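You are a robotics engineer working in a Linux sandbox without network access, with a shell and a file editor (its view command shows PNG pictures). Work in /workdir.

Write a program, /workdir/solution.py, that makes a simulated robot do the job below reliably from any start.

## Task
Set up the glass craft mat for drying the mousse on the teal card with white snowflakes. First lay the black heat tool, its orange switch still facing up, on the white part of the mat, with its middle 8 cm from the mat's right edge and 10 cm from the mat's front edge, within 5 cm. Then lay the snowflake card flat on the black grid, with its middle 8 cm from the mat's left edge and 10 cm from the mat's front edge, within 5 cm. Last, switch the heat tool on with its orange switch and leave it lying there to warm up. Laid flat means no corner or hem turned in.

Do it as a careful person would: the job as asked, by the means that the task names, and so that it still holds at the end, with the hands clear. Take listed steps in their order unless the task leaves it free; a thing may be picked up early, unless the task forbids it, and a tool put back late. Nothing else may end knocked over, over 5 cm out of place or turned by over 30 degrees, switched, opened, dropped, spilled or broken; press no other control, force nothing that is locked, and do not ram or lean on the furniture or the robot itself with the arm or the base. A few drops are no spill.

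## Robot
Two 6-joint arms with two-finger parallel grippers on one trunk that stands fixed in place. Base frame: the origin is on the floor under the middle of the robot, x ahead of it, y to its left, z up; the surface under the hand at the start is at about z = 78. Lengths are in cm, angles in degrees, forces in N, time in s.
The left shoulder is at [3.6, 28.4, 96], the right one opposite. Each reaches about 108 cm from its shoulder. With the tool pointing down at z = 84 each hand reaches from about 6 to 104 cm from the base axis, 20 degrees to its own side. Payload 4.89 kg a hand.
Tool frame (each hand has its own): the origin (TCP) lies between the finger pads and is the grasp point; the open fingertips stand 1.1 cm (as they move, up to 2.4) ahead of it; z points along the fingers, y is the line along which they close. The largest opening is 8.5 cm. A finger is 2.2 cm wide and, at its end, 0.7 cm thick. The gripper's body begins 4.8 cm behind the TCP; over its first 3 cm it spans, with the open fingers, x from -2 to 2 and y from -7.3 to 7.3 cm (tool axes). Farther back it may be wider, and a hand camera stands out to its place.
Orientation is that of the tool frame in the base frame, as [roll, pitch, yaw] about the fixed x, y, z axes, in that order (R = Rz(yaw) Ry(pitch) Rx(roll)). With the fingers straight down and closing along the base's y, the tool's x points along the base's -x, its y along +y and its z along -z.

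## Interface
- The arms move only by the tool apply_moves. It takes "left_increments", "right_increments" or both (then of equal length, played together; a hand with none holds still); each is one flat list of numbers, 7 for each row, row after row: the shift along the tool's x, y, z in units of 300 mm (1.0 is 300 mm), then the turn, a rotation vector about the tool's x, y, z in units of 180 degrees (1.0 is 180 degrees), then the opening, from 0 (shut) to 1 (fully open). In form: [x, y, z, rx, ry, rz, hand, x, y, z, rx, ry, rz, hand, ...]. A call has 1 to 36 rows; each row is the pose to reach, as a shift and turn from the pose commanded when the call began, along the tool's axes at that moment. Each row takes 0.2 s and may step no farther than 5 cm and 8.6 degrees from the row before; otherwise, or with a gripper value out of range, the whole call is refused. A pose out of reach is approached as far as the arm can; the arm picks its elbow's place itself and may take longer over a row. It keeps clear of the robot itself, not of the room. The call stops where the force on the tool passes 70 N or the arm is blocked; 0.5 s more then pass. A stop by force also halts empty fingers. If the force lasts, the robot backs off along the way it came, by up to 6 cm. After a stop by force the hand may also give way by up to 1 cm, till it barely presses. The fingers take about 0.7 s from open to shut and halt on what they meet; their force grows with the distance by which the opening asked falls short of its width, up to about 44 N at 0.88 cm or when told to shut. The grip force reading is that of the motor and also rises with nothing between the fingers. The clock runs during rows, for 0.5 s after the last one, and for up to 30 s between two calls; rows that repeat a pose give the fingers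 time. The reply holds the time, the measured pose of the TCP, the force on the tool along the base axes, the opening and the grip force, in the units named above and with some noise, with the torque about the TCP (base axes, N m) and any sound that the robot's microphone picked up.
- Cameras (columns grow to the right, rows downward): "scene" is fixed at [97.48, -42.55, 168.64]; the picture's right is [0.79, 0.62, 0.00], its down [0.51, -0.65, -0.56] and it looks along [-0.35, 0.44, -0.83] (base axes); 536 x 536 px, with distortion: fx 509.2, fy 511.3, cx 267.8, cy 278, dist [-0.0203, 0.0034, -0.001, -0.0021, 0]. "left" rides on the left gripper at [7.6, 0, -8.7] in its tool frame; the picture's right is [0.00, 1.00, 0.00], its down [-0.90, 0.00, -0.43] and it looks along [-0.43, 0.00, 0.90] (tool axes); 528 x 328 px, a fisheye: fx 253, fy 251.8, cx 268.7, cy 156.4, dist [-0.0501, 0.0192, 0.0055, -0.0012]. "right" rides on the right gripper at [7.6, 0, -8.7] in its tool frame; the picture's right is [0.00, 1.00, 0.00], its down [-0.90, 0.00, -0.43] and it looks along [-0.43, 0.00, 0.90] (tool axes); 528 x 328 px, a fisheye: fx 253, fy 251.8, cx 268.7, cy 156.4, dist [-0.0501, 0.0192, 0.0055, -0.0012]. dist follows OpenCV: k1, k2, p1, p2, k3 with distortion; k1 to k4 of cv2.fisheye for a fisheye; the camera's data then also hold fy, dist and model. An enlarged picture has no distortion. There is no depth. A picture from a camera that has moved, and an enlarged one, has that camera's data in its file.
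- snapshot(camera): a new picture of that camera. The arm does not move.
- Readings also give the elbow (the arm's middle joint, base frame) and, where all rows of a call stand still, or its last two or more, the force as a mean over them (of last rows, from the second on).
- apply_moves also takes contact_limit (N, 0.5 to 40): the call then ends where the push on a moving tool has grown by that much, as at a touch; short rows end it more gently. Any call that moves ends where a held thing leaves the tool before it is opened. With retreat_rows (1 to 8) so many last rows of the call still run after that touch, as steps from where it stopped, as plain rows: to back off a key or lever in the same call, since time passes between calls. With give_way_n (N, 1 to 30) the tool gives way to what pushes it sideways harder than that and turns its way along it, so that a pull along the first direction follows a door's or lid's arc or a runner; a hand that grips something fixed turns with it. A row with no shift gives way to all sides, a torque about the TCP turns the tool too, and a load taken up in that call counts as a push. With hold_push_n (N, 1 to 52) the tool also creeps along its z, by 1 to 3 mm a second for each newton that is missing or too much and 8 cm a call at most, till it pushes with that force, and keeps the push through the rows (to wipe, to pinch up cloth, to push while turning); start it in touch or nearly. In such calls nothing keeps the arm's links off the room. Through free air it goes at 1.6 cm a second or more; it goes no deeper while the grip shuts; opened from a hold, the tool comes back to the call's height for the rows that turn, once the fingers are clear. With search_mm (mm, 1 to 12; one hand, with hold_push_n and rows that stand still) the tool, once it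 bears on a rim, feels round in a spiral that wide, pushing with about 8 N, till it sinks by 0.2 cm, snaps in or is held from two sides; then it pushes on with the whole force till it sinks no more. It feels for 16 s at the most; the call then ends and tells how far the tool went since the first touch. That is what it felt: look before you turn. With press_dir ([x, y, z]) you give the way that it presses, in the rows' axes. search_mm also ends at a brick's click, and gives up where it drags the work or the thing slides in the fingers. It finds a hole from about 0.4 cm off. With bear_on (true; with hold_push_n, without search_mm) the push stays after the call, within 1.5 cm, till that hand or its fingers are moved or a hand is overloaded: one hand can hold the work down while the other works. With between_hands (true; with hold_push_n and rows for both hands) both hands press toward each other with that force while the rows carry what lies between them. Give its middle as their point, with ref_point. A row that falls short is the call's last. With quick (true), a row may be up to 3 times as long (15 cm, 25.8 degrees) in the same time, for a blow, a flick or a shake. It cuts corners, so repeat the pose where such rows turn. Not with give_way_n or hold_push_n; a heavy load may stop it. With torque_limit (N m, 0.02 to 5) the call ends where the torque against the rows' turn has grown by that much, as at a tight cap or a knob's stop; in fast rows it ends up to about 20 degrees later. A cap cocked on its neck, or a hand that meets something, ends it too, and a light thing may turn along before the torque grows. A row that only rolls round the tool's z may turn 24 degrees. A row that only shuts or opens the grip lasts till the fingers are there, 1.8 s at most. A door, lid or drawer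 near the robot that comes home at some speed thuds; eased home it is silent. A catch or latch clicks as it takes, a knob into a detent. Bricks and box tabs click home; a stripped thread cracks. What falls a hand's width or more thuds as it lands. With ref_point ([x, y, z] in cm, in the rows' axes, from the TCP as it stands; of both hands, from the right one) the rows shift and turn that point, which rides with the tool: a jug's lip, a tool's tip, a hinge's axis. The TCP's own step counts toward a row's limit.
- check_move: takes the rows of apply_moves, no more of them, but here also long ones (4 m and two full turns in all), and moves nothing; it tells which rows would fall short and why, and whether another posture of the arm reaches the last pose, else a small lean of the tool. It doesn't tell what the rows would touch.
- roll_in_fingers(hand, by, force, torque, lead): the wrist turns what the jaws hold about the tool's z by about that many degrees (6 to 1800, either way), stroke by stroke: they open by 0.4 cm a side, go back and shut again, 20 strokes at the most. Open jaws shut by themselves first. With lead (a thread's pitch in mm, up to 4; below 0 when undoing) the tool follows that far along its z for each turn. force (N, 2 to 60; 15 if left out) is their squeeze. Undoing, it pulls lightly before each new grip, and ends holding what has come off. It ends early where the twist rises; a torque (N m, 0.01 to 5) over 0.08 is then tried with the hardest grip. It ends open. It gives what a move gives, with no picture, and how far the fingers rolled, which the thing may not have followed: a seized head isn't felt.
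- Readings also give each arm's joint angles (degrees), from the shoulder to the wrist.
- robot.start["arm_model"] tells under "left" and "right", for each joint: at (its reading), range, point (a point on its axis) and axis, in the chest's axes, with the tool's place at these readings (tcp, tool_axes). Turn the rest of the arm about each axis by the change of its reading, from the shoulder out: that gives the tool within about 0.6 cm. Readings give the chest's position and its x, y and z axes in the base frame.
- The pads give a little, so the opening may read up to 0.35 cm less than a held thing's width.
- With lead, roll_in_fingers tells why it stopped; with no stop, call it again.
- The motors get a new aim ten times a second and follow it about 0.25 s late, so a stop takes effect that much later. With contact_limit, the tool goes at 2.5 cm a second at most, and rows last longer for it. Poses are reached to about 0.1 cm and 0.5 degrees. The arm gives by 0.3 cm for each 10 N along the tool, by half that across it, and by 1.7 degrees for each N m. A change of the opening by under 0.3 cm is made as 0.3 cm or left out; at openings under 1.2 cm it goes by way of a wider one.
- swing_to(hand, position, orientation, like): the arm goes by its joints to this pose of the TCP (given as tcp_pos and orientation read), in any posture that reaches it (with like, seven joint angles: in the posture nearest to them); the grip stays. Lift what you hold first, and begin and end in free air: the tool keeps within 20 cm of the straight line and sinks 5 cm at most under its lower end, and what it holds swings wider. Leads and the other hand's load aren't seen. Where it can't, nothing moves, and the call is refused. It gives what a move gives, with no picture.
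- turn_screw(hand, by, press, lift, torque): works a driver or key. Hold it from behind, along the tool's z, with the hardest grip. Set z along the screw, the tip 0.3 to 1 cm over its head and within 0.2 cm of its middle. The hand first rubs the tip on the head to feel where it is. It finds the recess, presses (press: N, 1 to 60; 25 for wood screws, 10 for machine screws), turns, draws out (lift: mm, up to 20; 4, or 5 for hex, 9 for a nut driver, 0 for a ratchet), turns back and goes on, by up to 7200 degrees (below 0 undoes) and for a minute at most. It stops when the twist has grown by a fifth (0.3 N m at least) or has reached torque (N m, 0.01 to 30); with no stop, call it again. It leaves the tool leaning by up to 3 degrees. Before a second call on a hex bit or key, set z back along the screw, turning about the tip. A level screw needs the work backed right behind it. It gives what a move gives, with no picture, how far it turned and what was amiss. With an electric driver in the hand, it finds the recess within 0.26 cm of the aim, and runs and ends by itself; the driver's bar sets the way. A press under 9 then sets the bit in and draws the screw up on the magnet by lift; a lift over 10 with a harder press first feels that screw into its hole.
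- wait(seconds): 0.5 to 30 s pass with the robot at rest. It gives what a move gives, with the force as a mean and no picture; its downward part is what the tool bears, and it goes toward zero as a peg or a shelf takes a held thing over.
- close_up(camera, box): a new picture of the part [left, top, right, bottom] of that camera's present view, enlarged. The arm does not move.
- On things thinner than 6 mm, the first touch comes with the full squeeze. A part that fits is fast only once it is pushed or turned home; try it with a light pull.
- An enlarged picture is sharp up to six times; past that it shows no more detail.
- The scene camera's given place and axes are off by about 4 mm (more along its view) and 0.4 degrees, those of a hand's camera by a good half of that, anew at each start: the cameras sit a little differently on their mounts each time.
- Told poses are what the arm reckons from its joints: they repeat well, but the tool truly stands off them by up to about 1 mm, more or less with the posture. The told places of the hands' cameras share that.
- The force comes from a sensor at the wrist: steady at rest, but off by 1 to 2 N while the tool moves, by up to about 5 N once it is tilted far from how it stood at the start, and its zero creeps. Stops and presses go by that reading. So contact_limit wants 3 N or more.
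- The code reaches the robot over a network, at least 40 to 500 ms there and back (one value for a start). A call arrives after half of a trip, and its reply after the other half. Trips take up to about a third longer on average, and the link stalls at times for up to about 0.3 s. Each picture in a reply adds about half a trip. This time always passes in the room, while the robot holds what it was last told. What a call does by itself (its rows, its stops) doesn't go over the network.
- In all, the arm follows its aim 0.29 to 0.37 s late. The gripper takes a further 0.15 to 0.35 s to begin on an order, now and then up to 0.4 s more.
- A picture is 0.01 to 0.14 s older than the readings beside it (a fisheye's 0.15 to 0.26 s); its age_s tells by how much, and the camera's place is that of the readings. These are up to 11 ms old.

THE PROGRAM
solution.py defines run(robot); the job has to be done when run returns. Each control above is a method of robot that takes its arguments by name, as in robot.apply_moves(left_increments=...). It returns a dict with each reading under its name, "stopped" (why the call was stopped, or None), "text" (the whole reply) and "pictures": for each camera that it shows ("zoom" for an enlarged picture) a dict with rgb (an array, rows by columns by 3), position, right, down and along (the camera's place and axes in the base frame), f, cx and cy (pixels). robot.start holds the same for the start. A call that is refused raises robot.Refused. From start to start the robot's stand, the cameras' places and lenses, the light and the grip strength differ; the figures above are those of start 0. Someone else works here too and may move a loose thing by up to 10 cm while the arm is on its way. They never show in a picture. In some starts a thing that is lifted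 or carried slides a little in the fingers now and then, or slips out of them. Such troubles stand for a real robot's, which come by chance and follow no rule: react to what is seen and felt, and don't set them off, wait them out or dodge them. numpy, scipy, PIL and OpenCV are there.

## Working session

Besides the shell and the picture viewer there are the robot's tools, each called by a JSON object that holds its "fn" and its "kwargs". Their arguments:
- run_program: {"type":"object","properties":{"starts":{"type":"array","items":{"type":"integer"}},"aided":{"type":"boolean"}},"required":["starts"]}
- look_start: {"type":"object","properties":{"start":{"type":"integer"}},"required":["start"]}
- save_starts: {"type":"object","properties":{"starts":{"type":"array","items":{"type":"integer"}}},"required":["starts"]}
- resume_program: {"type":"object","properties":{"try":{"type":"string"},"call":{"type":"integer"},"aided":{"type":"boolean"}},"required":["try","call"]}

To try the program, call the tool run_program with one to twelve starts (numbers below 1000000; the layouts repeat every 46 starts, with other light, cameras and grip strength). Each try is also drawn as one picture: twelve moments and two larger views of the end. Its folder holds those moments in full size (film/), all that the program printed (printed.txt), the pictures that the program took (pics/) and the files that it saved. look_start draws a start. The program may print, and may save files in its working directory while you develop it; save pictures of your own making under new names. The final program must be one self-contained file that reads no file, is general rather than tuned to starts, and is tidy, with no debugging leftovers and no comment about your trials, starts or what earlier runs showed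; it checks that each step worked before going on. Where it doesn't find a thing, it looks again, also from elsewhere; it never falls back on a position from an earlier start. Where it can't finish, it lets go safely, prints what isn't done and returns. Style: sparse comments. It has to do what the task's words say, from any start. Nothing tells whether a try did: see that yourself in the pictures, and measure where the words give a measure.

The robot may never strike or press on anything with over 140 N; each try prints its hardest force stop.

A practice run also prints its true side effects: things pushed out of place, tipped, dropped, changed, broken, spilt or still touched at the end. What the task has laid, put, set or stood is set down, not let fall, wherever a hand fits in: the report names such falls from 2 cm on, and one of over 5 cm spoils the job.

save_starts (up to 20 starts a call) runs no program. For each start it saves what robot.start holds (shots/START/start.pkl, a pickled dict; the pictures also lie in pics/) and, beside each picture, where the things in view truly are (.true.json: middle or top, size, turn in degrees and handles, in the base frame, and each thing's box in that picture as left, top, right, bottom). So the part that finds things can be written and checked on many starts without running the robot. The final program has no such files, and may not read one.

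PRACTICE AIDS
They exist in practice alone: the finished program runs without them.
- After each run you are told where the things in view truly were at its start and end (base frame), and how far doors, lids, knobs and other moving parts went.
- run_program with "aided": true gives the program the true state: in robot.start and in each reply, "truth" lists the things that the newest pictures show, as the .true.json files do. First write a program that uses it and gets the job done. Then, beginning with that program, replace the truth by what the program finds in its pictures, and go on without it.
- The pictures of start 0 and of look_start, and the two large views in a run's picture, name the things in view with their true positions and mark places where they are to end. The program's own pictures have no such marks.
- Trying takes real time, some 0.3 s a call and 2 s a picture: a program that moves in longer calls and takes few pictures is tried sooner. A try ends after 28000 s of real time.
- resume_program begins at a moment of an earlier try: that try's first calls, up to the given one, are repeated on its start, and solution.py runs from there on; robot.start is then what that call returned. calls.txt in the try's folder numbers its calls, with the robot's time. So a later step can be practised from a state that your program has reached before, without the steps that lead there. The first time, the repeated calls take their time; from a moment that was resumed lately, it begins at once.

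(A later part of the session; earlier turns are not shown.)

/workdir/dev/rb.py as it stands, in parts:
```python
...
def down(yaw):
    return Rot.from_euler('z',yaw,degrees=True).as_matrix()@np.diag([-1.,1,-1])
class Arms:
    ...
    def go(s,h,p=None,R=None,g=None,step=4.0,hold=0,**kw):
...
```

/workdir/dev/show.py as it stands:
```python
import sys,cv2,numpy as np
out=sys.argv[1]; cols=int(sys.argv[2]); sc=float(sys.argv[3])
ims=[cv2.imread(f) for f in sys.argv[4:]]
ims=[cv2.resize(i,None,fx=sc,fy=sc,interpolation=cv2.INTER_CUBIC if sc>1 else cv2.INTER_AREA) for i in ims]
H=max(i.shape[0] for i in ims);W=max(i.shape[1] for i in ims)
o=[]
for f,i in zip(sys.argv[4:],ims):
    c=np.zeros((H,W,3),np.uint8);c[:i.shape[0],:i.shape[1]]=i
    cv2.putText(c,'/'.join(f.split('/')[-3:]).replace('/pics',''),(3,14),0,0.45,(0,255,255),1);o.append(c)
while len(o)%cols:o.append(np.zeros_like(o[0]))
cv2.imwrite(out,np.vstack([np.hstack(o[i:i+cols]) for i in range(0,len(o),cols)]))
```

```bash
cd /workdir; grep -E "^(right \[|left \[|   |\[)" runs/005_start0/printed.txt | cut -c1-260; ls runs/005_start0/pics/*.png
```

```text
right [ 71.85 -11.15  90.  ] -> [71.86, -11.07, 90.0] [179.9, -0.3, -135.1] F [0.3, -0.2, 0.4] w 7.24 0.0 None 2.8
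    {'name': 'heat tool', 'centre': [74.4, -8.6, 81.3], 'yaw': 45.0, 'tilt': 0}
right [ 71.85 -11.15  81.9 ] -> [71.84, -11.1, 81.94] [179.9, -0.2, -135.1] F [-0.1, 0.3, 0.3] w 7.24 0.0 None 7.2
    {'name': 'heat tool', 'centre': [74.4, -8.6, 81.3], 'yaw': 45.0, 'tilt': 0}
right [ 71.85 -11.15  81.9 ] -> [71.84, -11.1, 81.95] [179.9, -0.2, -135.1] F [0.1, 0.2, 0.3] w 5.17 43.3 None 9.9
    {'name': 'heat tool', 'centre': [74.4, -8.6, 81.3], 'yaw': 45.0, 'tilt': 0}
    {'name': 'heat tool switch', 'centre': [71.9, -11.1, 84.1], 'axis': [-0.71, 0.71, 0.0], 'now': -0.0}
right [ 71.85 -11.15  84.9 ] -> [71.88, -11.08, 84.99] [179.9, 0.1, -135.1] F [-1.1, 0.6, 1.5] w 4.12 0.6 stopped in row 6 (right hand): the held thing left the tool; the commanded pose is now the measured one 12.1
[0.0, 0.0, -0.01]
    {'name': 'heat tool', 'centre': [74.1, -9.0, 81.3], 'yaw': 45.0, 'tilt': 1}
    {'name': 'heat tool switch', 'centre': [71.7, -11.5, 84.1], 'axis': [-0.7, 0.71, 0.02], 'now': 0.0}
    {'name': 'teal snowflake card', 'centre': [81.7, 3.6, 78.7], 'top_z': 78.8, 'own_corners': [[72.9, 5.1, 78.7], [82.4, -5.2, 78.8], [90.4, 2.1, 78.7], [80.9, 12.4, 78.7]], 'lies_open': 1.0}
    {'name': 'heat tool', 'centre': [74.2, -9.0, 81.3], 'yaw': 45.0, 'tilt': 0}
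    {'name': 'heat tool switch', 'centre': [71.8, -11.4, 84.1], 'axis': [-0.71, 0.71, 0.0], 'now': 0.0}
    {'name': 'teal snowflake card', 'centre': [81.7, 3.6, 78.7], 'top_z': 78.8, 'own_corners': [[72.9, 5.1, 78.7], [82.4, -5.2, 78.8], [90.4, 2.1, 78.7], [80.9, 12.4, 78.7]], 'lies_open': 1.0}
right [ 71.8  -17.33  84.9 ] -> [71.94, -16.97, 86.11] [179.0, 0.7, 175.4] F [0.1, 7.7, 23.3] w 1.41 43.4 None 14.9
right [ 71.71 -23.59  84.9 ] -> [71.92, -23.29, 86.08] [179.0, 0.9, 175.1] F [0.9, 8.0, 23.6] w 1.41 43.8 None 17.2
[0.48, -0.11, 0.08]
    {'name': 'heat tool', 'centre': [75.1, -23.5, 81.4], 'yaw': -5.0, 'tilt': 2}
    {'name': 'heat tool switch', 'centre': [71.6, -23.2, 84.1], 'axis': [0.08, 1.0, 0.02], 'now': 0.5}
right [ 71.71 -23.59  81.5 ] -> [71.94, -23.32, 86.1] [179.0, 0.8, 175.2] F [-1.8, 1.7, 3.6] w 1.41 44.0 stopped in row 3 (right hand): the force on the tool changed by as much as was asked; the commanded pose now lies on the row's line, as far along as the to
    {'name': 'heat tool', 'centre': [75.2, -23.5, 81.4], 'yaw': -5.0, 'tilt': 2}
    {'name': 'heat tool switch', 'centre': [71.6, -23.3, 84.1], 'axis': [0.08, 1.0, 0.02], 'now': 0.3}
right [ 71.94 -23.32  86.1 ] -> [71.93, -23.33, 86.05] [179.1, 0.9, 175.2] F [-0.1, 0.2, 0.2] w 7.2 0.0 None 21.0
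right [ 71.71 -23.59  92.  ] -> [71.75, -23.58, 91.93] [179.1, 0.9, 175.2] F [-0.2, 0.1, -0.2] w 7.2 0.0 None 22.3
    {'name': 'heat tool', 'centre': [75.2, -23.5, 81.3], 'yaw': -5.0, 'tilt': 1}
    {'name': 'heat tool switch', 'centre': [71.6, -23.2, 84.1], 'axis': [0.08, 1.0, 0.0], 'now': 0.1}
    {'name': 'pearl mousse jar', 'centre': [91.2, -25.3, 80.2], 'yaw': 18.0, 'tilt': 0}
    {'name': 'heat tool', 'centre': [75.2, -23.5, 81.3], 'yaw': -5.0, 'tilt': 1}
    {'name': 'heat tool switch', 'centre': [71.6, -23.2, 84.1], 'axis': [0.08, 1.0, 0.0], 'now': 0.1}
    {'name': 'pearl mousse jar', 'centre': [91.2, -25.3, 80.2], 'yaw': 18.0, 'tilt': 0}
right [ 62. -32. 105.] -> [61.93, -31.94, 104.95] [-179.9, 0.2, 179.9] F [-0.4, -0.2, -0.1] w 7.2 0.0 None 28.4
left [81.6  3.7 92. ] -> [81.59, 3.67, 91.93] [179.9, 0.1, -139.1] F [-0.5, -0.2, 0.3] w 6.84 0.1 None 31.5
    {'name': 'teal snowflake card', 'centre': [83.5, 1.0, 78.7], 'top_z': 78.7, 'own_corners': [[74.6, 1.3, 78.7], [85.3, -7.7, 78.7], [92.3, 0.6, 78.7], [81.6, 9.6, 78.7]], 'lies_open': 1.0}
left [81.6  3.7 82. ] -> [81.6, 3.71, 82.01] [179.9, 0.0, -139.1] F [0.4, -0.4, 0.4] w 6.84 0.1 None 33.5
left [81.6  3.7 79. ] -> [81.62, 3.73, 80.45] [179.9, 0.1, -139.1] F [-0.1, -0.2, 1.8] w 6.84 0.1 stopped in row 7 (left hand): the force on the tool changed by as much as was asked; the commanded pose now lies on the row's line, as far along as the tool got 3
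    {'name': 'teal snowflake card', 'centre': [83.5, 0.9, 78.7], 'top_z': 78.7, 'own_corners': [[74.6, 1.3, 78.7], [85.3, -7.7, 78.7], [92.3, 0.6, 78.7], [81.6, 9.6, 78.7]], 'lies_open': 1.0}
left [78.6  12.   80.45] -> [78.54, 11.95, 80.43] [-179.9, 0.1, -159.7] F [0.0, -1.6, 4.6] w 6.88 0.9 None 38.7
    {'name': 'teal snowflake card', 'centre': [79.3, 8.7, 78.7], 'top_z': 78.7, 'own_corners': [[71.2, 12.2, 78.7], [78.0, -0.1, 78.7], [87.5, 5.2, 78.7], [80.6, 17.4, 78.7]], 'lies_open': 1.0}
    {'name': 'snowflake stencil', 'centre': [79.6, -16.7, 78.8], 'yaw': -96.0, 'tilt': 1}
left [75.6  20.2  80.43] -> [75.53, 20.14, 80.42] [-179.9, 0.3, -179.5] F [0.5, -1.7, 4.7] w 6.88 1.2 None 41.7
    {'name': 'teal snowflake card', 'centre': [75.2, 16.8, 78.7], 'top_z': 78.7, 'own_corners': [[68.7, 22.8, 78.7], [71.0, 9.0, 78.7], [81.7, 10.8, 78.7], [79.4, 24.6, 78.7]], 'lies_open': 1.0}
left [75.6 20.2 95. ] -> [75.5, 20.19, 94.83] [-179.9, 0.1, -180.0] F [-0.2, -0.4, -0.4] w 6.84 0.0 None 43.7
    {'name': 'teal snowflake card', 'centre': [75.2, 16.8, 78.7], 'top_z': 78.7, 'own_corners': [[68.7, 22.8, 78.7], [71.0, 9.0, 78.7], [81.6, 10.8, 78.7], [79.3, 24.6, 78.7]], 'lies_open': 1.0}
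left [ 60.  25. 108.] -> [59.89, 25.0, 107.81] [-179.8, 0.2, -180.0] F [0.1, -0.5, -0.2] w 6.84 0.0 None 46.0
    {'name': 'teal snowflake card', 'centre': [75.2, 16.8, 78.7], 'top_z': 78.7, 'own_corners': [[68.7, 22.8, 78.7], [71.0, 9.0, 78.7], [81.6, 10.8, 78.7], [79.3, 24.6, 78.7]], 'lies_open': 1.0}
    {'name': 'snowflake stencil', 'centre': [79.6, -16.7, 78.8], 'yaw': -96.0, 'tilt': 1}
    {'name': 'heat tool', 'centre': [75.2, -23.5, 81.3], 'yaw': -5.0, 'tilt': 1}
    {'name': 'heat tool switch', 'centre': [71.6, -23.2, 84.1], 'axis': [0.08, 1.0, 0.0], 'now': 0.1}
runs/005_start0/pics/000_left.png
runs/005_start0/pics/000_right.png
runs/005_start0/pics/000_scene.png
runs/005_start0/pics/002_right.png
runs/005_start0/pics/005_right.png
runs/005_start0/pics/007_right.png
runs/005_start0/pics/009_right.png
runs/005_start0/pics/011_scene.png
runs/005_start0/pics/014_right.png
runs/005_start0/pics/017_right.png
runs/005_start0/pics/020_right.png
runs/005_start0/pics/023_right.png
runs/005_start0/pics/027_left.png
runs/005_start0/pics/028_zoom.png
runs/005_start0/pics/031_left.png
runs/005_start0/pics/034_scene.png
runs/005_start0/pics/036_left.png
runs/005_start0/pics/038_left.png
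runs/005_start0/pics/041_scene.png
```

View /workdir/runs/005_start0/film.png

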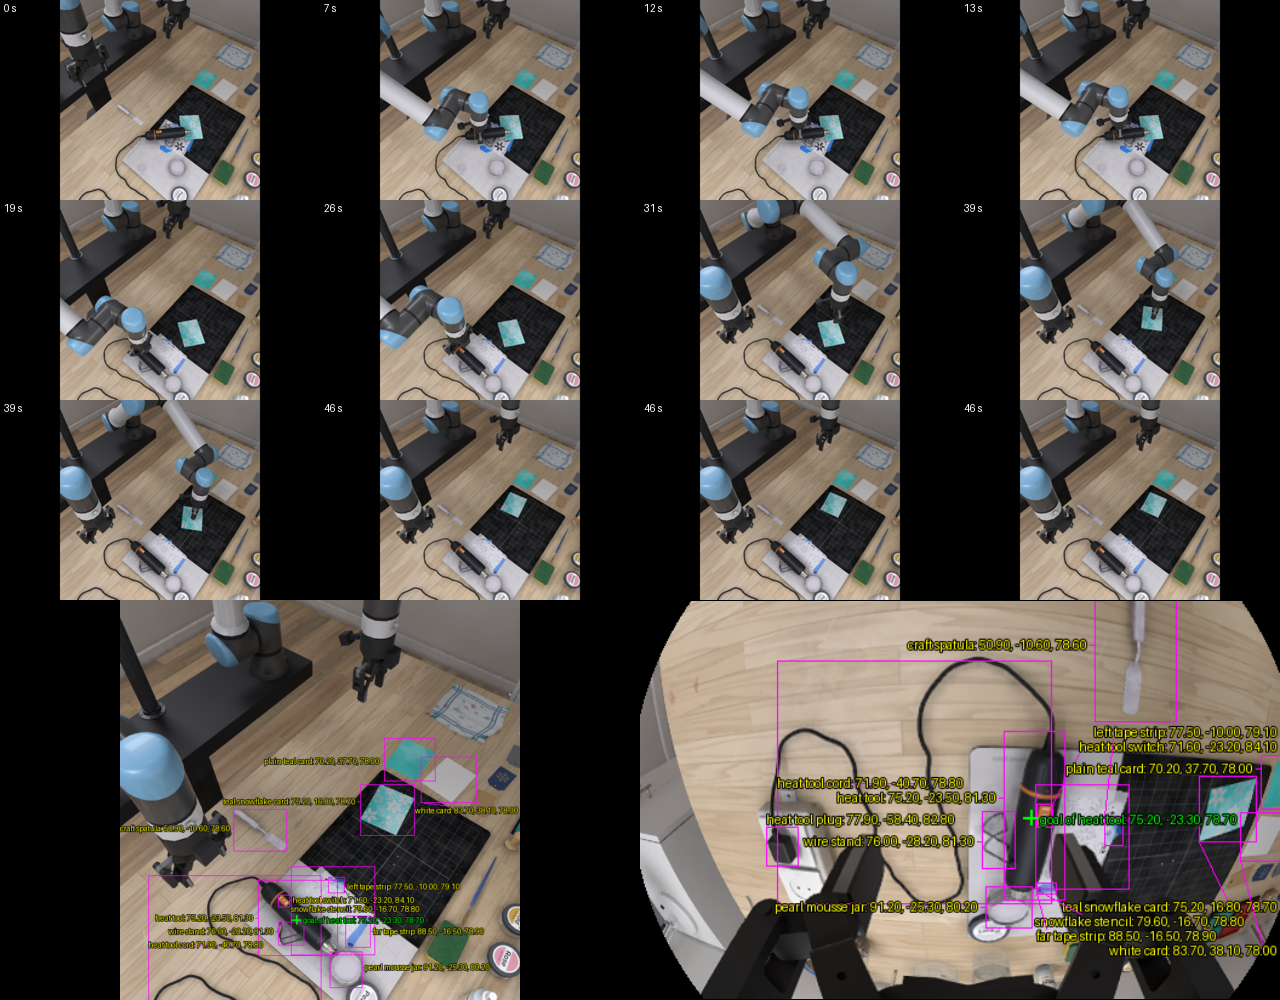

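```bash
cd /workdir; P=runs/005_start0/pics; python3 dev/show.py dev/a.png 3 1.1 $P/002_right.png $P/005_right.png $P/007_right.png $P/009_right.png $P/014_right.png $P/031_left.png $P/036_left.png $P/038_left.png $P/023_right.png
cat > solution.py <<E
$(cat dev/rb.py)
def T(r,n):
    for t in r['truth']:
        if t['name']==n: return t
def run(robot):
    A=Arms(robot)
    def rep(cam,*names):
        r=robot.snapshot(camera=cam)
        for n in names:
            t=T(r,n); print('   ',{k:v for k,v in (t or {}).items() if k in('name','centre','yaw','tilt','own_corners','now','axis','top_z','lies_open')})
        return r
    r=robot.start
    for al,z in[(-3.6,81.2),(-2.6,81.2)]:
        t=T(r,'heat tool'); c=np.array(t['centre'][:2]); ya=t['yaw']; u=np.array([np.cos(np.radians(ya)),np.sin(np.radians(ya))])
        g=c+al*u
        A.go('right',[*g,90],down(ya),0.8)
        r=rep('right','heat tool')
        t=T(r,'heat tool'); c=np.array(t['centre'][:2]); ya=t['yaw']; u=np.array([np.cos(np.radians(ya)),np.sin(np.radians(ya))])
        g=c+al*u
        A.go('right',[*g,90],down(ya),0.8)
        A.go('right',[*g,z],down(ya),contact_limit=8)
        A.go('right',g=0)
        r=robot.wait(seconds=1); print(r['right_wrist_force'],r['right_ft_torque'])
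        rep('right','heat tool','heat tool switch')
        for dz in (1.5,3):
            r=A.go('right',[*g,z+dz],step=0.5,hold=3); print(r['right_ft_torque'])
            rep('right','heat tool','heat tool switch','teal snowflake card')
            if r['stopped']: break
        else:
            r=robot.wait(seconds=3); print(r['right_wrist_force'],r['right_ft_torque'],r['right_width'])
            rep('right','heat tool','heat tool switch','teal snowflake card')
            A.go('right',[*g,z],step=0.4,contact_limit=6)
        A.go('right',g=0.8)
        A.go('right',[*g,90])
        r=rep('right','heat tool','heat tool switch')
E
```

```text
(no output)
```

View /workdir/dev/a.png

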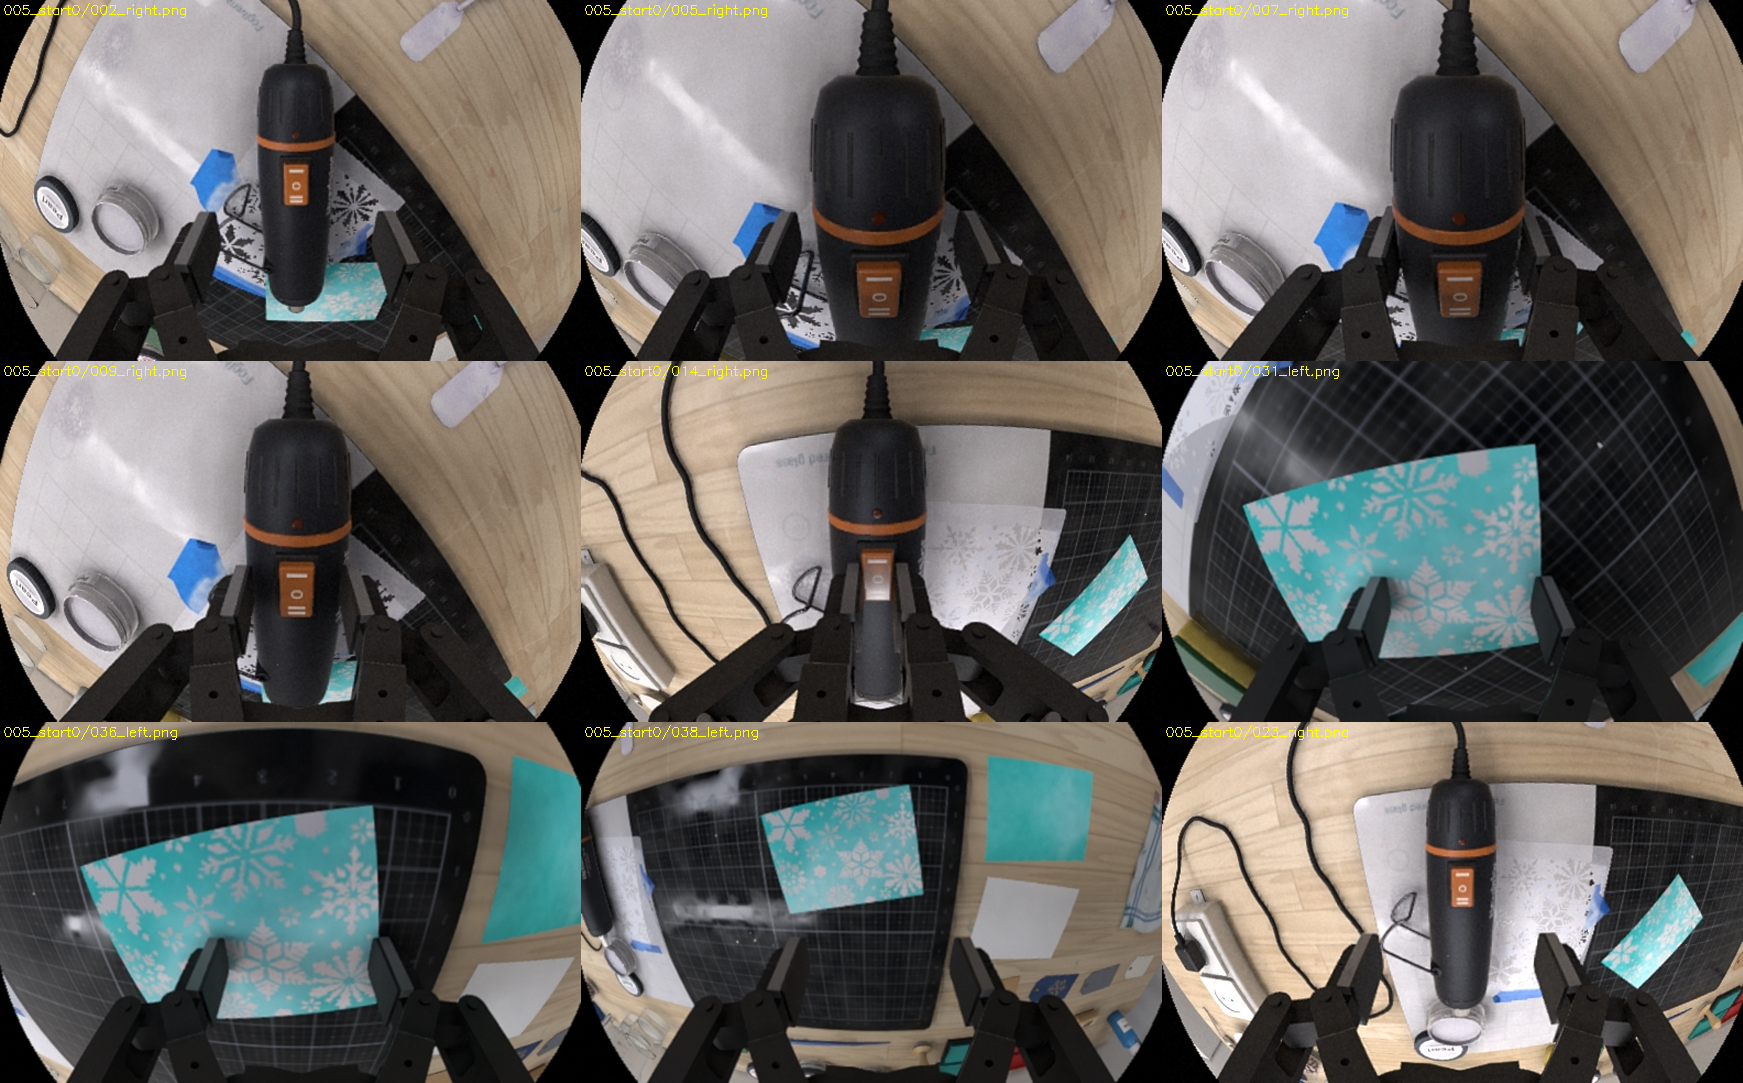

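{"fn": "run_program", "kwargs": {"starts": [0,1,2], "aided": true}}

```text
start 0: the program ran to its end; ended at 54 s after 34 calls; force stops 0; side effects: none; picture: runs/006_start0/film.png
truly, at the start (base frame, cm): heat tool middle [74.4, -8.6, 81.3], turned 45.0 degrees; white mixing field top [75.2, -26.3, 78.7], turned -90.0 degrees; teal snowflake card middle [81.6, 3.7, 78.7], its own corners [[72.9, 5.4, 78.7], [82.1, -5.1, 78.8], [90.2, 1.9, 78.7], [81.0, 12.5, 78.7]], 100% lying open; black grid top [75.5, 20.7, 78.7], turned -90.0 degrees; heat tool switch middle [71.9, -11.1, 84.1], turned to -0.0 degrees (shut 0.0, open 14.0); craft spatula middle [50.9, -10.6, 78.6], turned 0.0 degrees; plain teal card middle [70.2, 37.7, 78.0], its own corners [[64.4, 44.4, 78.0], [65.2, 30.4, 78.0], [76.0, 31.1, 78.0], [75.1, 45.0, 78.0]], 100% lying open
truly, at the end (base frame, cm): heat tool middle [74.5, -8.7, 81.3], turned 45.0 degrees; white mixing field top [75.2, -26.3, 78.7], turned -90.0 degrees; teal snowflake card middle [81.6, 3.7, 78.7], its own corners [[72.9, 5.4, 78.7], [82.1, -5.1, 78.8], [90.2, 1.9, 78.7], [81.0, 12.5, 78.7]], 100% lying open; black grid top [75.5, 20.7, 78.7], turned -90.0 degrees; heat tool switch middle [72.1, -11.2, 84.1], turned to 0.0 degrees (shut 0.0, open 14.0); wire stand middle [78.6, -11.1, 81.3], turned to 0.0 degrees (shut 0.0, open 65.0); right tape strip middle [78.5, -14.1, 78.9], turned -90.0 degrees; snowflake stencil middle [78.0, -6.5, 78.7], turned -84.0 degrees; left tape strip middle [74.7, -0.5, 78.9], turned -90.0 degrees; glass craft mat middle [83.7, -1.8, 78.3], turned -90.0 degrees; far tape strip middle [86.7, -4.4, 78.9], turned -90.0 degrees; pearl mousse jar middle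 [88.3, -18.4, 80.2], turned -15.0 degrees; craft spatula middle [50.9, -10.6, 78.6], turned 0.0 degrees; pearl jar lid middle [96.1, -27.2, 79.4], turned -90.0 degrees; heat tool cord middle [75.6, -41.8, 78.8]; sponge middle [106.3, -7.1, 79.6]
truly, parts that move: heat tool switch turns from 0 (shut) to 14 (open) degrees: -0 at the start, -0 to -0 on the way, 0 at the end; wire stand turns from 0 (shut) to 65 (open) degrees: 0 at the start, 0 to 0 on the way, 0 at the end
.8, 0.0, -135.1] F [0.0, -0.3, 0.0] w 6.88 0.1 None 30.1
right [ 72.66 -10.54  81.2 ] -> [72.65, -10.5, 81.25] [179.8, 0.0, -135.1] F [0.2, 0.0, 0.9] w 6.88 0.1 None 34.5
right [ 72.66 -10.54  81.2 ] -> [72.64, -10.5, 81.24] [179.8, 0.0, -135.1] F [0.4, 0.3, 0.8] w 5.17 43.1 None 36.9
[-0.6, 0.1, 0.9] [0.05, -0.02, 0.04]
    {'name': 'heat tool', 'centre': [74.5, -8.7, 81.3], 'yaw': 45.0, 'tilt': 0}
    {'name': 'heat tool switch', 'centre': [72.1, -11.2, 84.1], 'axis': [-0.71, 0.7, -0.01], 'now': 0.0}
right [ 72.66 -10.54  82.7 ] -> [72.62, -10.51, 82.69] [179.8, -0.2, -135.1] F [-0.3, -0.3, -2.6] w 5.17 43.5 None 41.0
[-0.01, 0.04, -0.02]
    {'name': 'heat tool', 'centre': [74.5, -8.7, 82.8], 'yaw': 45.0, 'tilt': 0}
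    {'name': 'heat tool switch', 'centre': [72.1, -11.2, 85.6], 'axis': [-0.71, 0.7, -0.01], 'now': 0.0}
    {'name': 'teal snowflake card', 'centre': [81.6, 3.7, 78.7], 'top_z': 78.8, 'own_corners': [[72.9, 5.4, 78.7], [82.1, -5.1, 78.8], [90.2, 1.9, 78.7], [81.0, 12.5, 78.7]], 'lies_open': 1.0}
right [ 72.66 -10.54  84.2 ] -> [72.65, -10.51, 84.23] [179.8, -0.1, -135.1] F [-0.2, 0.0, -3.1] w 5.17 43.5 None 43.4
[-0.05, 0.03, -0.02]
    {'name': 'heat tool', 'centre': [74.5, -8.7, 84.3], 'yaw': 45.0, 'tilt': 0}
    {'name': 'heat tool switch', 'centre': [72.1, -11.2, 87.1], 'axis': [-0.71, 0.7, -0.01], 'now': 0.0}
    {'name': 'teal snowflake card', 'centre': [81.6, 3.7, 78.7], 'top_z': 78.8, 'own_corners': [[72.9, 5.4, 78.7], [82.1, -5.1, 78.8], [90.2, 1.9, 78.7], [81.0, 12.5, 78.7]], 'lies_open': 1.0}
[0.0, -0.1, -3.0] [-0.02, 0.07, -0.02] 5.17
    {'name': 'heat tool', 'centre': [74.5, -8.7, 84.3], 'yaw': 45.0, 'tilt': 0}
    {'name': 'heat tool switch', 'centre': [72.1, -11.2, 87.1], 'axis': [-0.71, 0.7, -0.01], 'now': 0.0}
    {'name': 'teal snowflake card', 'centre': [81.6, 3.7, 78.7], 'top_z': 78.8, 'own_corners': [[72.9, 5.4, 78.7], [82.1, -5.1, 78.8], [90.2, 1.9, 78.7], [81.0, 12.5, 78.7]], 'lies_open': 1.0}
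right [ 72.66 -10.54  81.2 ] -> [72.62, -10.52, 81.22] [179.8, 0.0, -135.2] F [-0.9, 0.0, -1.2] w 5.17 42.9 None 50.1
right [ 72.66 -10.54  81.2 ] -> [72.62, -10.52, 81.22] [179.8, 0.0, -135.1] F [-0.5, 0.0, 0.4] w 6.88 0.0 None 51.8
right [ 72.66 -10.54  90.  ] -> [72.7, -10.47, 90.03] [179.8, 0.0, -135.1] F [-0.3, 0.3, 0.3] w 6.88 0.0 None 53.3
    {'name': 'heat tool', 'centre': [74.5, -8.7, 81.3], 'yaw': 45.0, 'tilt': 0}
    {'name': 'heat tool switch', 'centre': [72.1, -11.2, 84.1], 'axis': [-0.71, 0.71, 0.0], 'now': 0.0}

start 1: the program ran to its end; ended at 50 s after 34 calls; force stops 0; side effects: none; picture: runs/006_start1/film.png
truly, at the start (base frame, cm): heat tool middle [70.1, -8.4, 81.3], turned 49.0 degrees; white mixing field top [72.1, -26.1, 78.7], turned -86.0 degrees; teal snowflake card middle [76.3, 4.3, 78.7], its own corners [[67.5, 5.5, 78.7], [77.5, -4.4, 78.8], [85.1, 3.2, 78.7], [75.1, 13.1, 78.7]], 100% lying open; black grid top [69.1, 20.9, 78.7], turned -86.0 degrees; heat tool switch middle [67.8, -11.1, 84.1], turned to -0.0 degrees (shut 0.0, open 14.0); craft spatula middle [46.8, -12.1, 78.6], turned 4.0 degrees; left tape strip middle [69.7, -0.3, 78.9], turned -86.0 degrees; wire stand middle [74.3, -10.5, 81.3], turned to 0.0 degrees (shut 0.0, open 65.0); plain teal card middle [62.5, 37.5, 78.0], its own corners [[56.2, 43.7, 78.0], [58.1, 29.8, 78.0], [68.8, 31.2, 78.0], [66.9, 45.1, 78.0]], 100% lying open; right tape strip middle [74.5, -13.6, 78.9], turned -86.0 degrees
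truly, at the end (base frame, cm): heat tool middle [70.1, -8.4, 81.3], turned 49.0 degrees; white mixing field top [72.1, -26.1, 78.7], turned -86.0 degrees; teal snowflake card middle [76.3, 4.3, 78.7], its own corners [[67.5, 5.5, 78.7], [77.5, -4.4, 78.8], [85.1, 3.2, 78.7], [75.1, 13.1, 78.7]], 100% lying open; black grid top [69.1, 20.9, 78.7], turned -86.0 degrees; heat tool switch middle [67.8, -11.0, 84.1], turned to 0.0 degrees (shut 0.0, open 14.0); wire stand middle [74.3, -10.5, 81.3], turned to 0.0 degrees (shut 0.0, open 65.0); snowflake stencil middle [73.5, -6.1, 78.7], turned -80.0 degrees; right tape strip middle [74.5, -13.6, 78.9], turned -86.0 degrees; left tape strip middle [69.7, -0.3, 78.9], turned -86.0 degrees; glass craft mat middle [78.8, -1.0, 78.3], turned -86.0 degrees; far tape strip middle [82.0, -3.4, 78.9], turned -86.0 degrees; pearl mousse jar middle [84.7, -17.2, 80.2], turned -11.0 degrees; craft spatula middle [46.8, -12.1, 78.6], turned 4.0 degrees; pearl jar lid middle [93.1, -25.4, 79.4], turned -86.0 degrees; heat tool cord middle [73.6, -41.4, 78.8]; sponge middle [101.8, -4.6, 79.6]
truly, parts that move: heat tool switch turns from 0 (shut) to 14 (open) degrees: -0 at the start, -0 to -0 on the way, 0 at the end; wire stand turns from 0 (shut) to 65 (open) degrees: 0 at the start, 0 to 0 on the way, 0 at the end
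179.8, 0.0, -131.1] F [0.0, -0.3, -0.4] w 6.8 0.0 None 28.2
right [ 68.39 -10.36  81.2 ] -> [68.43, -10.34, 81.21] [179.8, 0.0, -131.1] F [0.1, 0.2, 0.4] w 6.8 0.0 None 32.5
right [ 68.39 -10.36  81.2 ] -> [68.42, -10.35, 81.21] [179.8, 0.0, -131.1] F [0.0, 0.5, 0.2] w 5.15 24.9 None 34.8
[-1.2, 0.2, 0.5] [-0.01, -0.1, 0.03]
    {'name': 'heat tool', 'centre': [70.1, -8.4, 81.3], 'yaw': 49.0, 'tilt': 0}
    {'name': 'heat tool switch', 'centre': [67.8, -11.1, 84.1], 'axis': [-0.76, 0.65, 0.0], 'now': 0.0}
right [ 68.39 -10.36  82.7 ] -> [68.41, -10.37, 82.74] [179.8, -0.1, -131.1] F [-0.3, 0.0, -3.7] w 5.15 24.2 None 38.6
[-0.06, -0.01, -0.02]
    {'name': 'heat tool', 'centre': [70.1, -8.4, 82.8], 'yaw': 49.0, 'tilt': 0}
    {'name': 'heat tool switch', 'centre': [67.8, -11.1, 85.7], 'axis': [-0.76, 0.65, 0.0], 'now': 0.0}
    {'name': 'teal snowflake card', 'centre': [76.3, 4.3, 78.7], 'top_z': 78.8, 'own_corners': [[67.5, 5.5, 78.7], [77.5, -4.4, 78.8], [85.1, 3.2, 78.7], [75.1, 13.1, 78.7]], 'lies_open': 1.0}
right [ 68.39 -10.36  84.2 ] -> [68.4, -10.37, 84.13] [179.8, -0.1, -131.1] F [0.0, 0.0, -3.5] w 5.15 24.3 None 40.9
[-0.08, 0.02, -0.01]
    {'name': 'heat tool', 'centre': [70.0, -8.4, 84.3], 'yaw': 49.0, 'tilt': 0}
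    {'name': 'heat tool switch', 'centre': [67.8, -11.1, 87.1], 'axis': [-0.76, 0.65, 0.0], 'now': 0.0}
    {'name': 'teal snowflake card', 'centre': [76.3, 4.3, 78.7], 'top_z': 78.8, 'own_corners': [[67.5, 5.5, 78.7], [77.5, -4.4, 78.8], [85.1, 3.2, 78.7], [75.1, 13.1, 78.7]], 'lies_open': 1.0}
[-0.1, 0.1, -3.7] [-0.09, 0.01, -0.01] 5.15
    {'name': 'heat tool', 'centre': [70.0, -8.4, 84.3], 'yaw': 49.0, 'tilt': 0}
    {'name': 'heat tool switch', 'centre': [67.8, -11.1, 87.1], 'axis': [-0.76, 0.65, 0.0], 'now': 0.0}
    {'name': 'teal snowflake card', 'centre': [76.3, 4.3, 78.7], 'top_z': 78.8, 'own_corners': [[67.5, 5.5, 78.7], [77.5, -4.4, 78.8], [85.1, 3.2, 78.7], [75.1, 13.1, 78.7]], 'lies_open': 1.0}
right [ 68.39 -10.36  81.2 ] -> [68.44, -10.34, 81.21] [179.8, -0.1, -131.1] F [-0.1, 0.9, -2.6] w 5.15 24.9 None 47.3
right [ 68.39 -10.36  81.2 ] -> [68.44, -10.34, 81.21] [179.8, -0.1, -131.1] F [0.0, 0.7, 0.0] w 6.8 0.0 None 48.7
right [ 68.39 -10.36  90.  ] -> [68.42, -10.36, 89.96] [179.8, -0.1, -131.1] F [-0.4, 0.4, -0.8] w 6.8 0.0 None 50.1
    {'name': 'heat tool', 'centre': [70.1, -8.4, 81.3], 'yaw': 49.0, 'tilt': 0}
    {'name': 'heat tool switch', 'centre': [67.8, -11.0, 84.1], 'axis': [-0.76, 0.66, 0.0], 'now': 0.0}

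start 2: the program ran to its end; ended at 48 s after 34 calls; force stops 0; side effects: none; picture: runs/006_start2/film.png
truly, at the start (base frame, cm): heat tool middle [77.8, -8.3, 81.3], turned 50.0 degrees; white mixing field top [80.0, -25.9, 78.7], turned -86.0 degrees; teal snowflake card middle [84.0, 4.5, 78.7], its own corners [[75.2, 5.5, 78.7], [85.2, -4.2, 78.8], [92.7, 3.5, 78.7], [82.7, 13.3, 78.7]], 100% lying open; black grid top [76.6, 20.9, 78.7], turned -86.0 degrees; heat tool switch middle [75.6, -11.0, 84.1], turned to -0.0 degrees (shut 0.0, open 14.0); craft spatula middle [54.6, -12.2, 78.6], turned 4.0 degrees; wire stand middle [82.0, -10.4, 81.3], turned to 0.0 degrees (shut 0.0, open 65.0); plain teal card middle [69.9, 37.5, 78.0], its own corners [[63.5, 43.7, 78.0], [65.5, 29.8, 78.0], [76.2, 31.3, 78.0], [74.2, 45.2, 78.0]], 100% lying open; right tape strip middle [82.4, -13.4, 78.9], turned -86.0 degrees; left tape strip middle [77.4, -0.2, 78.9], turned -86.0 degrees; snowflake stencil middle [81.2, -5.9, 78.7], turned -79.0 degrees
truly, at the end (base frame, cm): heat tool middle [77.7, -8.4, 81.3], turned 50.0 degrees; white mixing field top [80.0, -25.9, 78.7], turned -86.0 degrees; teal snowflake card middle [83.9, 4.5, 78.7], its own corners [[75.2, 5.5, 78.7], [85.2, -4.2, 78.8], [92.7, 3.5, 78.7], [82.7, 13.3, 78.7]], 100% lying open; black grid top [76.6, 20.9, 78.7], turned -86.0 degrees; heat tool switch middle [75.5, -11.0, 84.1], turned to 0.0 degrees (shut 0.0, open 14.0); wire stand middle [82.0, -10.4, 81.3], turned to 0.0 degrees (shut 0.0, open 65.0); snowflake stencil middle [81.2, -5.9, 78.7], turned -79.0 degrees; right tape strip middle [82.4, -13.4, 78.9], turned -86.0 degrees; left tape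 strip middle [77.4, -0.2, 78.9], turned -86.0 degrees; glass craft mat middle [86.5, -0.8, 78.3], turned -86.0 degrees; far tape strip middle [89.7, -3.2, 78.9], turned -86.0 degrees; pearl mousse jar middle [92.5, -17.0, 80.2], turned -11.0 degrees; craft spatula middle [54.6, -12.2, 78.6], turned 4.0 degrees; pearl jar lid middle [101.0, -25.1, 79.4], turned -86.0 degrees; heat tool cord middle [81.6, -41.2, 78.8]; sponge middle [109.5, -4.2, 79.6]
truly, parts that move: heat tool switch turns from 0 (shut) to 14 (open) degrees: -0 at the start, -0 to -0 on the way, 0 at the end; wire stand turns from 0 (shut) to 65 (open) degrees: 0 at the start, 0 to 0 on the way, 0 at the end
0.1, -130.1] F [-0.7, -0.4, 0.1] w 6.88 0.0 None 26.5
right [ 76.13 -10.29  81.2 ] -> [76.13, -10.25, 81.21] [-179.8, 0.0, -130.1] F [0.4, -0.2, 0.0] w 6.88 0.0 None 30.8
right [ 76.13 -10.29  81.2 ] -> [76.12, -10.25, 81.22] [-179.8, 0.1, -130.1] F [-0.5, -0.4, 1.1] w 5.16 40.5 None 32.9
[0.3, 0.0, -0.2] [0.02, 0.0, 0.01]
    {'name': 'heat tool', 'centre': [77.8, -8.3, 81.3], 'yaw': 50.0, 'tilt': 1}
    {'name': 'heat tool switch', 'centre': [75.5, -11.0, 84.1], 'axis': [-0.76, 0.65, 0.01], 'now': 0.0}
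right [ 76.13 -10.29  82.7 ] -> [76.17, -10.3, 82.74] [-179.8, -0.1, -130.1] F [0.4, -0.6, -3.0] w 5.16 40.2 None 36.6
[0.05, 0.1, -0.01]
    {'name': 'heat tool', 'centre': [77.8, -8.3, 82.8], 'yaw': 50.0, 'tilt': 1}
    {'name': 'heat tool switch', 'centre': [75.5, -11.0, 85.6], 'axis': [-0.76, 0.65, 0.01], 'now': 0.0}
    {'name': 'teal snowflake card', 'centre': [83.9, 4.5, 78.7], 'top_z': 78.8, 'own_corners': [[75.2, 5.5, 78.7], [85.2, -4.2, 78.8], [92.7, 3.5, 78.7], [82.7, 13.3, 78.7]], 'lies_open': 1.0}
right [ 76.13 -10.29  84.2 ] -> [76.13, -10.29, 84.2] [-179.8, -0.1, -130.1] F [0.5, -0.3, -3.0] w 5.16 40.6 None 38.6
[0.0, 0.12, 0.01]
    {'name': 'heat tool', 'centre': [77.8, -8.4, 84.3], 'yaw': 50.0, 'tilt': 1}
    {'name': 'heat tool switch', 'centre': [75.5, -11.0, 87.1], 'axis': [-0.76, 0.65, 0.01], 'now': 0.0}
    {'name': 'teal snowflake card', 'centre': [83.9, 4.5, 78.7], 'top_z': 78.8, 'own_corners': [[75.2, 5.5, 78.7], [85.2, -4.2, 78.8], [92.7, 3.5, 78.7], [82.7, 13.3, 78.7]], 'lies_open': 1.0}
[0.5, -0.2, -3.2] [-0.01, 0.12, 0.0] 5.16
    {'name': 'heat tool', 'centre': [77.8, -8.4, 84.3], 'yaw': 50.0, 'tilt': 1}
    {'name': 'heat tool switch', 'centre': [75.5, -11.0, 87.1], 'axis': [-0.76, 0.65, 0.01], 'now': 0.0}
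    {'name': 'teal snowflake card', 'centre': [83.9, 4.5, 78.7], 'top_z': 78.8, 'own_corners': [[75.2, 5.5, 78.7], [85.2, -4.2, 78.8], [92.7, 3.5, 78.7], [82.7, 13.3, 78.7]], 'lies_open': 1.0}
right [ 76.13 -10.29  81.2 ] -> [76.15, -10.29, 81.24] [-179.8, 0.0, -130.1] F [-0.1, -0.4, -1.7] w 5.16 40.3 None 44.9
right [ 76.13 -10.29  81.2 ] -> [76.14, -10.29, 81.24] [-179.8, 0.0, -130.1] F [0.3, -0.4, 0.1] w 6.76 0.2 None 46.8
right [ 76.13 -10.29  90.  ] -> [76.18, -10.29, 90.04] [-179.8, 0.0, -130.2] F [0.1, -0.7, -0.8] w 6.76 0.0 None 48.1
    {'name': 'heat tool', 'centre': [77.7, -8.4, 81.3], 'yaw': 50.0, 'tilt': 0}
    {'name': 'heat tool switch', 'centre': [75.5, -11.0, 84.1], 'axis': [-0.76, 0.65, 0.0], 'now': 0.0}
```

```bash
cd /workdir; for s in 0 1 2; do echo == $s; grep -vE "switch|card" runs/006_start$s/printed.txt | sed -n 5,17p | cut -c1-220; done
```

```text
== 0
right [ 71.85 -11.15  81.2 ] -> [71.81, -11.13, 81.2] [179.8, 0.0, -135.1] F [0.0, -0.2, 0.7] w 5.17 43.3 None 11.1
[0.0, -0.1, 0.7] [-0.01, -0.01, 0.0]
    {'name': 'heat tool', 'centre': [74.4, -8.6, 81.3], 'yaw': 45.0, 'tilt': 0}
right [ 71.85 -11.15  82.7 ] -> [71.89, -11.2, 82.68] [179.8, -0.2, -135.1] F [0.2, 0.4, -2.6] w 5.17 42.6 None 15.2
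[-0.14, 0.11, -0.03]
    {'name': 'heat tool', 'centre': [74.5, -8.7, 82.8], 'yaw': 45.0, 'tilt': 0}
right [ 71.85 -11.15  84.2 ] -> [71.89, -11.21, 84.15] [179.8, -0.2, -135.1] F [-0.5, 0.2, -3.1] w 5.17 43.0 None 17.6
[-0.1, 0.01, -0.01]
    {'name': 'heat tool', 'centre': [74.5, -8.7, 84.3], 'yaw': 45.0, 'tilt': 0}
[-0.4, 0.3, -2.9] [-0.12, 0.02, -0.01] 5.17
    {'name': 'heat tool', 'centre': [74.5, -8.7, 84.3], 'yaw': 45.0, 'tilt': 0}
right [ 71.85 -11.15  81.2 ] -> [71.91, -11.16, 81.21] [179.8, 0.0, -135.1] F [0.4, 0.0, -1.5] w 5.17 43.1 None 24.4
right [ 71.85 -11.15  81.2 ] -> [71.91, -11.16, 81.21] [179.8, 0.0, -135.1] F [0.2, -0.1, 0.7] w 6.88 0.1 None 25.9
== 1
right [ 67.74 -11.12  81.2 ] -> [67.77, -11.12, 81.2] [179.8, 0.2, -131.1] F [0.2, 0.1, 0.2] w 5.15 24.9 None 10.3
[0.0, 0.0, 0.4] [-0.04, -0.01, 0.0]
    {'name': 'heat tool', 'centre': [70.1, -8.4, 81.3], 'yaw': 49.0, 'tilt': 0}
right [ 67.74 -11.12  82.7 ] -> [67.77, -11.13, 82.65] [179.8, 0.0, -131.1] F [-0.3, 0.1, -3.6] w 5.15 24.2 None 14.2
[-0.1, 0.01, -0.02]
    {'name': 'heat tool', 'centre': [70.1, -8.4, 82.8], 'yaw': 49.0, 'tilt': 0}
right [ 67.74 -11.12  84.2 ] -> [67.73, -11.11, 84.22] [179.8, 0.0, -131.1] F [-0.3, 0.2, -3.7] w 5.15 25.0 None 16.4
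[-0.09, 0.01, -0.01]
    {'name': 'heat tool', 'centre': [70.0, -8.4, 84.3], 'yaw': 49.0, 'tilt': 0}
[0.0, 0.2, -3.4] [-0.09, 0.04, 0.0] 5.15
    {'name': 'heat tool', 'centre': [70.0, -8.4, 84.3], 'yaw': 49.0, 'tilt': 0}
right [ 67.74 -11.12  81.2 ] -> [67.8, -11.1, 81.23] [179.8, 0.0, -131.1] F [0.2, 0.4, -2.6] w 5.15 24.6 None 22.8
right [ 67.74 -11.12  81.2 ] -> [67.79, -11.1, 81.23] [179.8, 0.0, -131.1] F [-0.2, 0.2, -0.1] w 6.8 0.0 None 24.4
== 2
right [ 75.49 -11.06  81.2 ] -> [75.49, -11.07, 81.22] [-179.8, 0.1, -130.1] F [0.1, 0.1, 0.7] w 5.16 40.7 None 9.7
[0.4, -0.3, 0.5] [0.07, 0.03, 0.02]
    {'name': 'heat tool', 'centre': [77.8, -8.3, 81.3], 'yaw': 50.0, 'tilt': 0}
right [ 75.49 -11.06  82.7 ] -> [75.5, -11.03, 82.72] [-179.8, -0.1, -130.1] F [0.1, -0.4, -2.6] w 5.16 40.5 None 13.4
[-0.02, 0.08, -0.01]
    {'name': 'heat tool', 'centre': [77.8, -8.3, 82.8], 'yaw': 50.0, 'tilt': 0}
right [ 75.49 -11.06  84.2 ] -> [75.51, -11.05, 84.2] [-179.8, 0.0, -130.1] F [0.4, -0.2, -3.0] w 5.16 40.5 None 15.5
[-0.04, 0.11, 0.01]
    {'name': 'heat tool', 'centre': [77.8, -8.3, 84.3], 'yaw': 50.0, 'tilt': 0}
[-0.1, -0.7, -3.2] [0.04, 0.04, 0.0] 5.16
    {'name': 'heat tool', 'centre': [77.8, -8.3, 84.3], 'yaw': 50.0, 'tilt': 0}
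right [ 75.49 -11.06  81.2 ] -> [75.49, -11.1, 81.25] [-179.8, 0.1, -130.1] F [0.1, -0.1, -0.7] w 5.16 40.1 None 21.7
right [ 75.49 -11.06  81.2 ] -> [75.49, -11.1, 81.25] [-179.8, 0.1, -130.1] F [0.0, -0.2, 1.1] w 6.88 0.0 None 23.0
```

```bash
cd /workdir; cat > dev/rb.py <<'E'
import numpy as np, cv2
from scipy.spatial.transform import Rotation as Rot
LOG=[]
def log(*a):
    open('log.txt','a').write(' '.join(str(x) for x in a)+'\n')
def rmat(rpy): return Rot.from_euler('xyz',rpy,degrees=True).as_matrix()
def down(yaw):
    return Rot.from_euler('z',yaw,degrees=True).as_matrix()@np.diag([-1.,1,-1])
def unit(a): return np.array([np.cos(np.radians(a)),np.sin(np.radians(a))])
def T(r,n):
    for t in r['truth']:
        if t['name']==n: return t
class Arms:
    def __init__(s,robot):
        s.r=robot; s.last=robot.start
        s.p={h:np.array(robot.start[h+'_tcp_pos'],float) for h in('left','right')}
        s.R={h:rmat(robot.start[h+'_orientation']) for h in('left','right')}
        s.g={h:min(1,robot.start[h+'_width']/8.5) for h in('left','right')}
    def go(s,h,p=None,R=None,g=None,step=4.0,hold=0,**kw):
        p0,R0=s.p[h],s.R[h]
        p=p0 if p is None else np.array(p,float); R=R0 if R is None else R; g=s.g[h] if g is None else g
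        d=R0.T@(p-p0); rv=Rot.from_matrix(R0.T@R).as_rotvec(degrees=True)
        n=int(max(1,np.ceil(np.linalg.norm(d)/step),np.ceil(np.linalg.norm(rv)/8)))
        rows=[]
        for i in list(range(1,n+1))+[n]*hold: rows+=list(d*i/n/30)+list(rv*i/n/180)+[g]
        r=s.r.apply_moves(**{h+'_increments':[float(x) for x in rows]},**kw)
        s.last=r; s.g[h]=g
        if r['stopped']: s.p[h]=np.array(r[h+'_tcp_pos'],float); s.R[h]=rmat(r[h+'_orientation'])
        else: s.p[h]=p; s.R[h]=R
        log(h,np.round(p,2),'->',r[h+'_tcp_pos'],r[h+'_orientation'],'F',r[h+'_wrist_force'],'w',r[h+'_width'],r[h+'_gripper_force'],(r['stopped'] or '')[:70],r['time_s'],{k:v for k,v in r.items() if 'sound' in k or 'hear' in k})
        return r
    def rep(s,cam,*names):
        r=s.r.snapshot(camera=cam)
        for n in names:
            t=T(r,n); log('   ',{k:v for k,v in (t or {}).items() if k in('name','centre','yaw','tilt','own_corners','now','axis','top_z','lies_open')})
        return r
E
cat > solution.py <<E
$(cat dev/rb.py)
def run(robot):
    A=Arms(robot); r=robot.start
    def pose():
        t=T(r,'heat tool'); return np.array(t['centre'][:2]),t['yaw']
    c,ya=pose(); g=c-2.6*unit(ya)
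    A.go('right',[*g,89],down(ya),0.8)
    r=A.rep('right','heat tool'); c,ya=pose(); g=c-2.6*unit(ya)
    A.go('right',[*g,89],down(ya),0.8)
    A.go('right',[*g,81.2],down(ya),contact_limit=8)
    A.go('right',g=0)
    w=T(r,'white mixing field'); my=w['yaw']+90
    goal=np.array(w['top'][:2])+0.45*unit(my)+2.55*unit(my+90); ya2=my-5
    g2=goal-2.6*unit(ya2)
    for p,R in [([*g,83.9],down(ya)),([*(g-3*unit(my)),83.9],down(ya2)),([*(g2-3*unit(my)),83.9],down(ya2)),([*g2,83.9],down(ya2))]:
        r=A.go('right',p,R,step=1.5)
        A.rep('right','heat tool','heat tool switch')
        if r['stopped']: return
    A.go('right',[*g2,81.2],step=0.4,contact_limit=7)
    A.go('right',g=0.8)
    A.go('right',[*g2,91])
    r=A.rep('right','heat tool','heat tool switch'); c,ya=pose()
    robot.close_up(camera='right',box=[214,90,324,200])
    s=np.array(T(r,'heat tool switch')['centre'][:2])
    q=s+1.4*unit(ya)
    A.go('right',[*q,89],down(ya+90),0)
    A.go('right',[*q,87.6])
    r=A.go('right',[*q,85.5],step=0.2,contact_limit=3)
    A.rep('right','heat tool','heat tool switch')
    for k in range(9):
        r=A.go('right',A.p['right']-[0,0,0.12],hold=2)
        if k==0: log(r['text'])
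        r2=A.rep('right','heat tool switch')
        if 'click' in r['text']: log(r['text'][-200:])
        if r['right_wrist_force'][2]>30: break
    A.go('right',[*q,91])
    A.go('right',[*g2,91],down(ya),0.8)
    r=A.rep('right','heat tool','heat tool switch')
    robot.close_up(camera='right',box=[214,90,324,200])
    r=robot.wait(seconds=5); log(r['text'][-300:])
    r=A.rep('right','heat tool','heat tool switch')
    robot.close_up(camera='right',box=[214,90,324,200])
E
```

```text
(no output)
```

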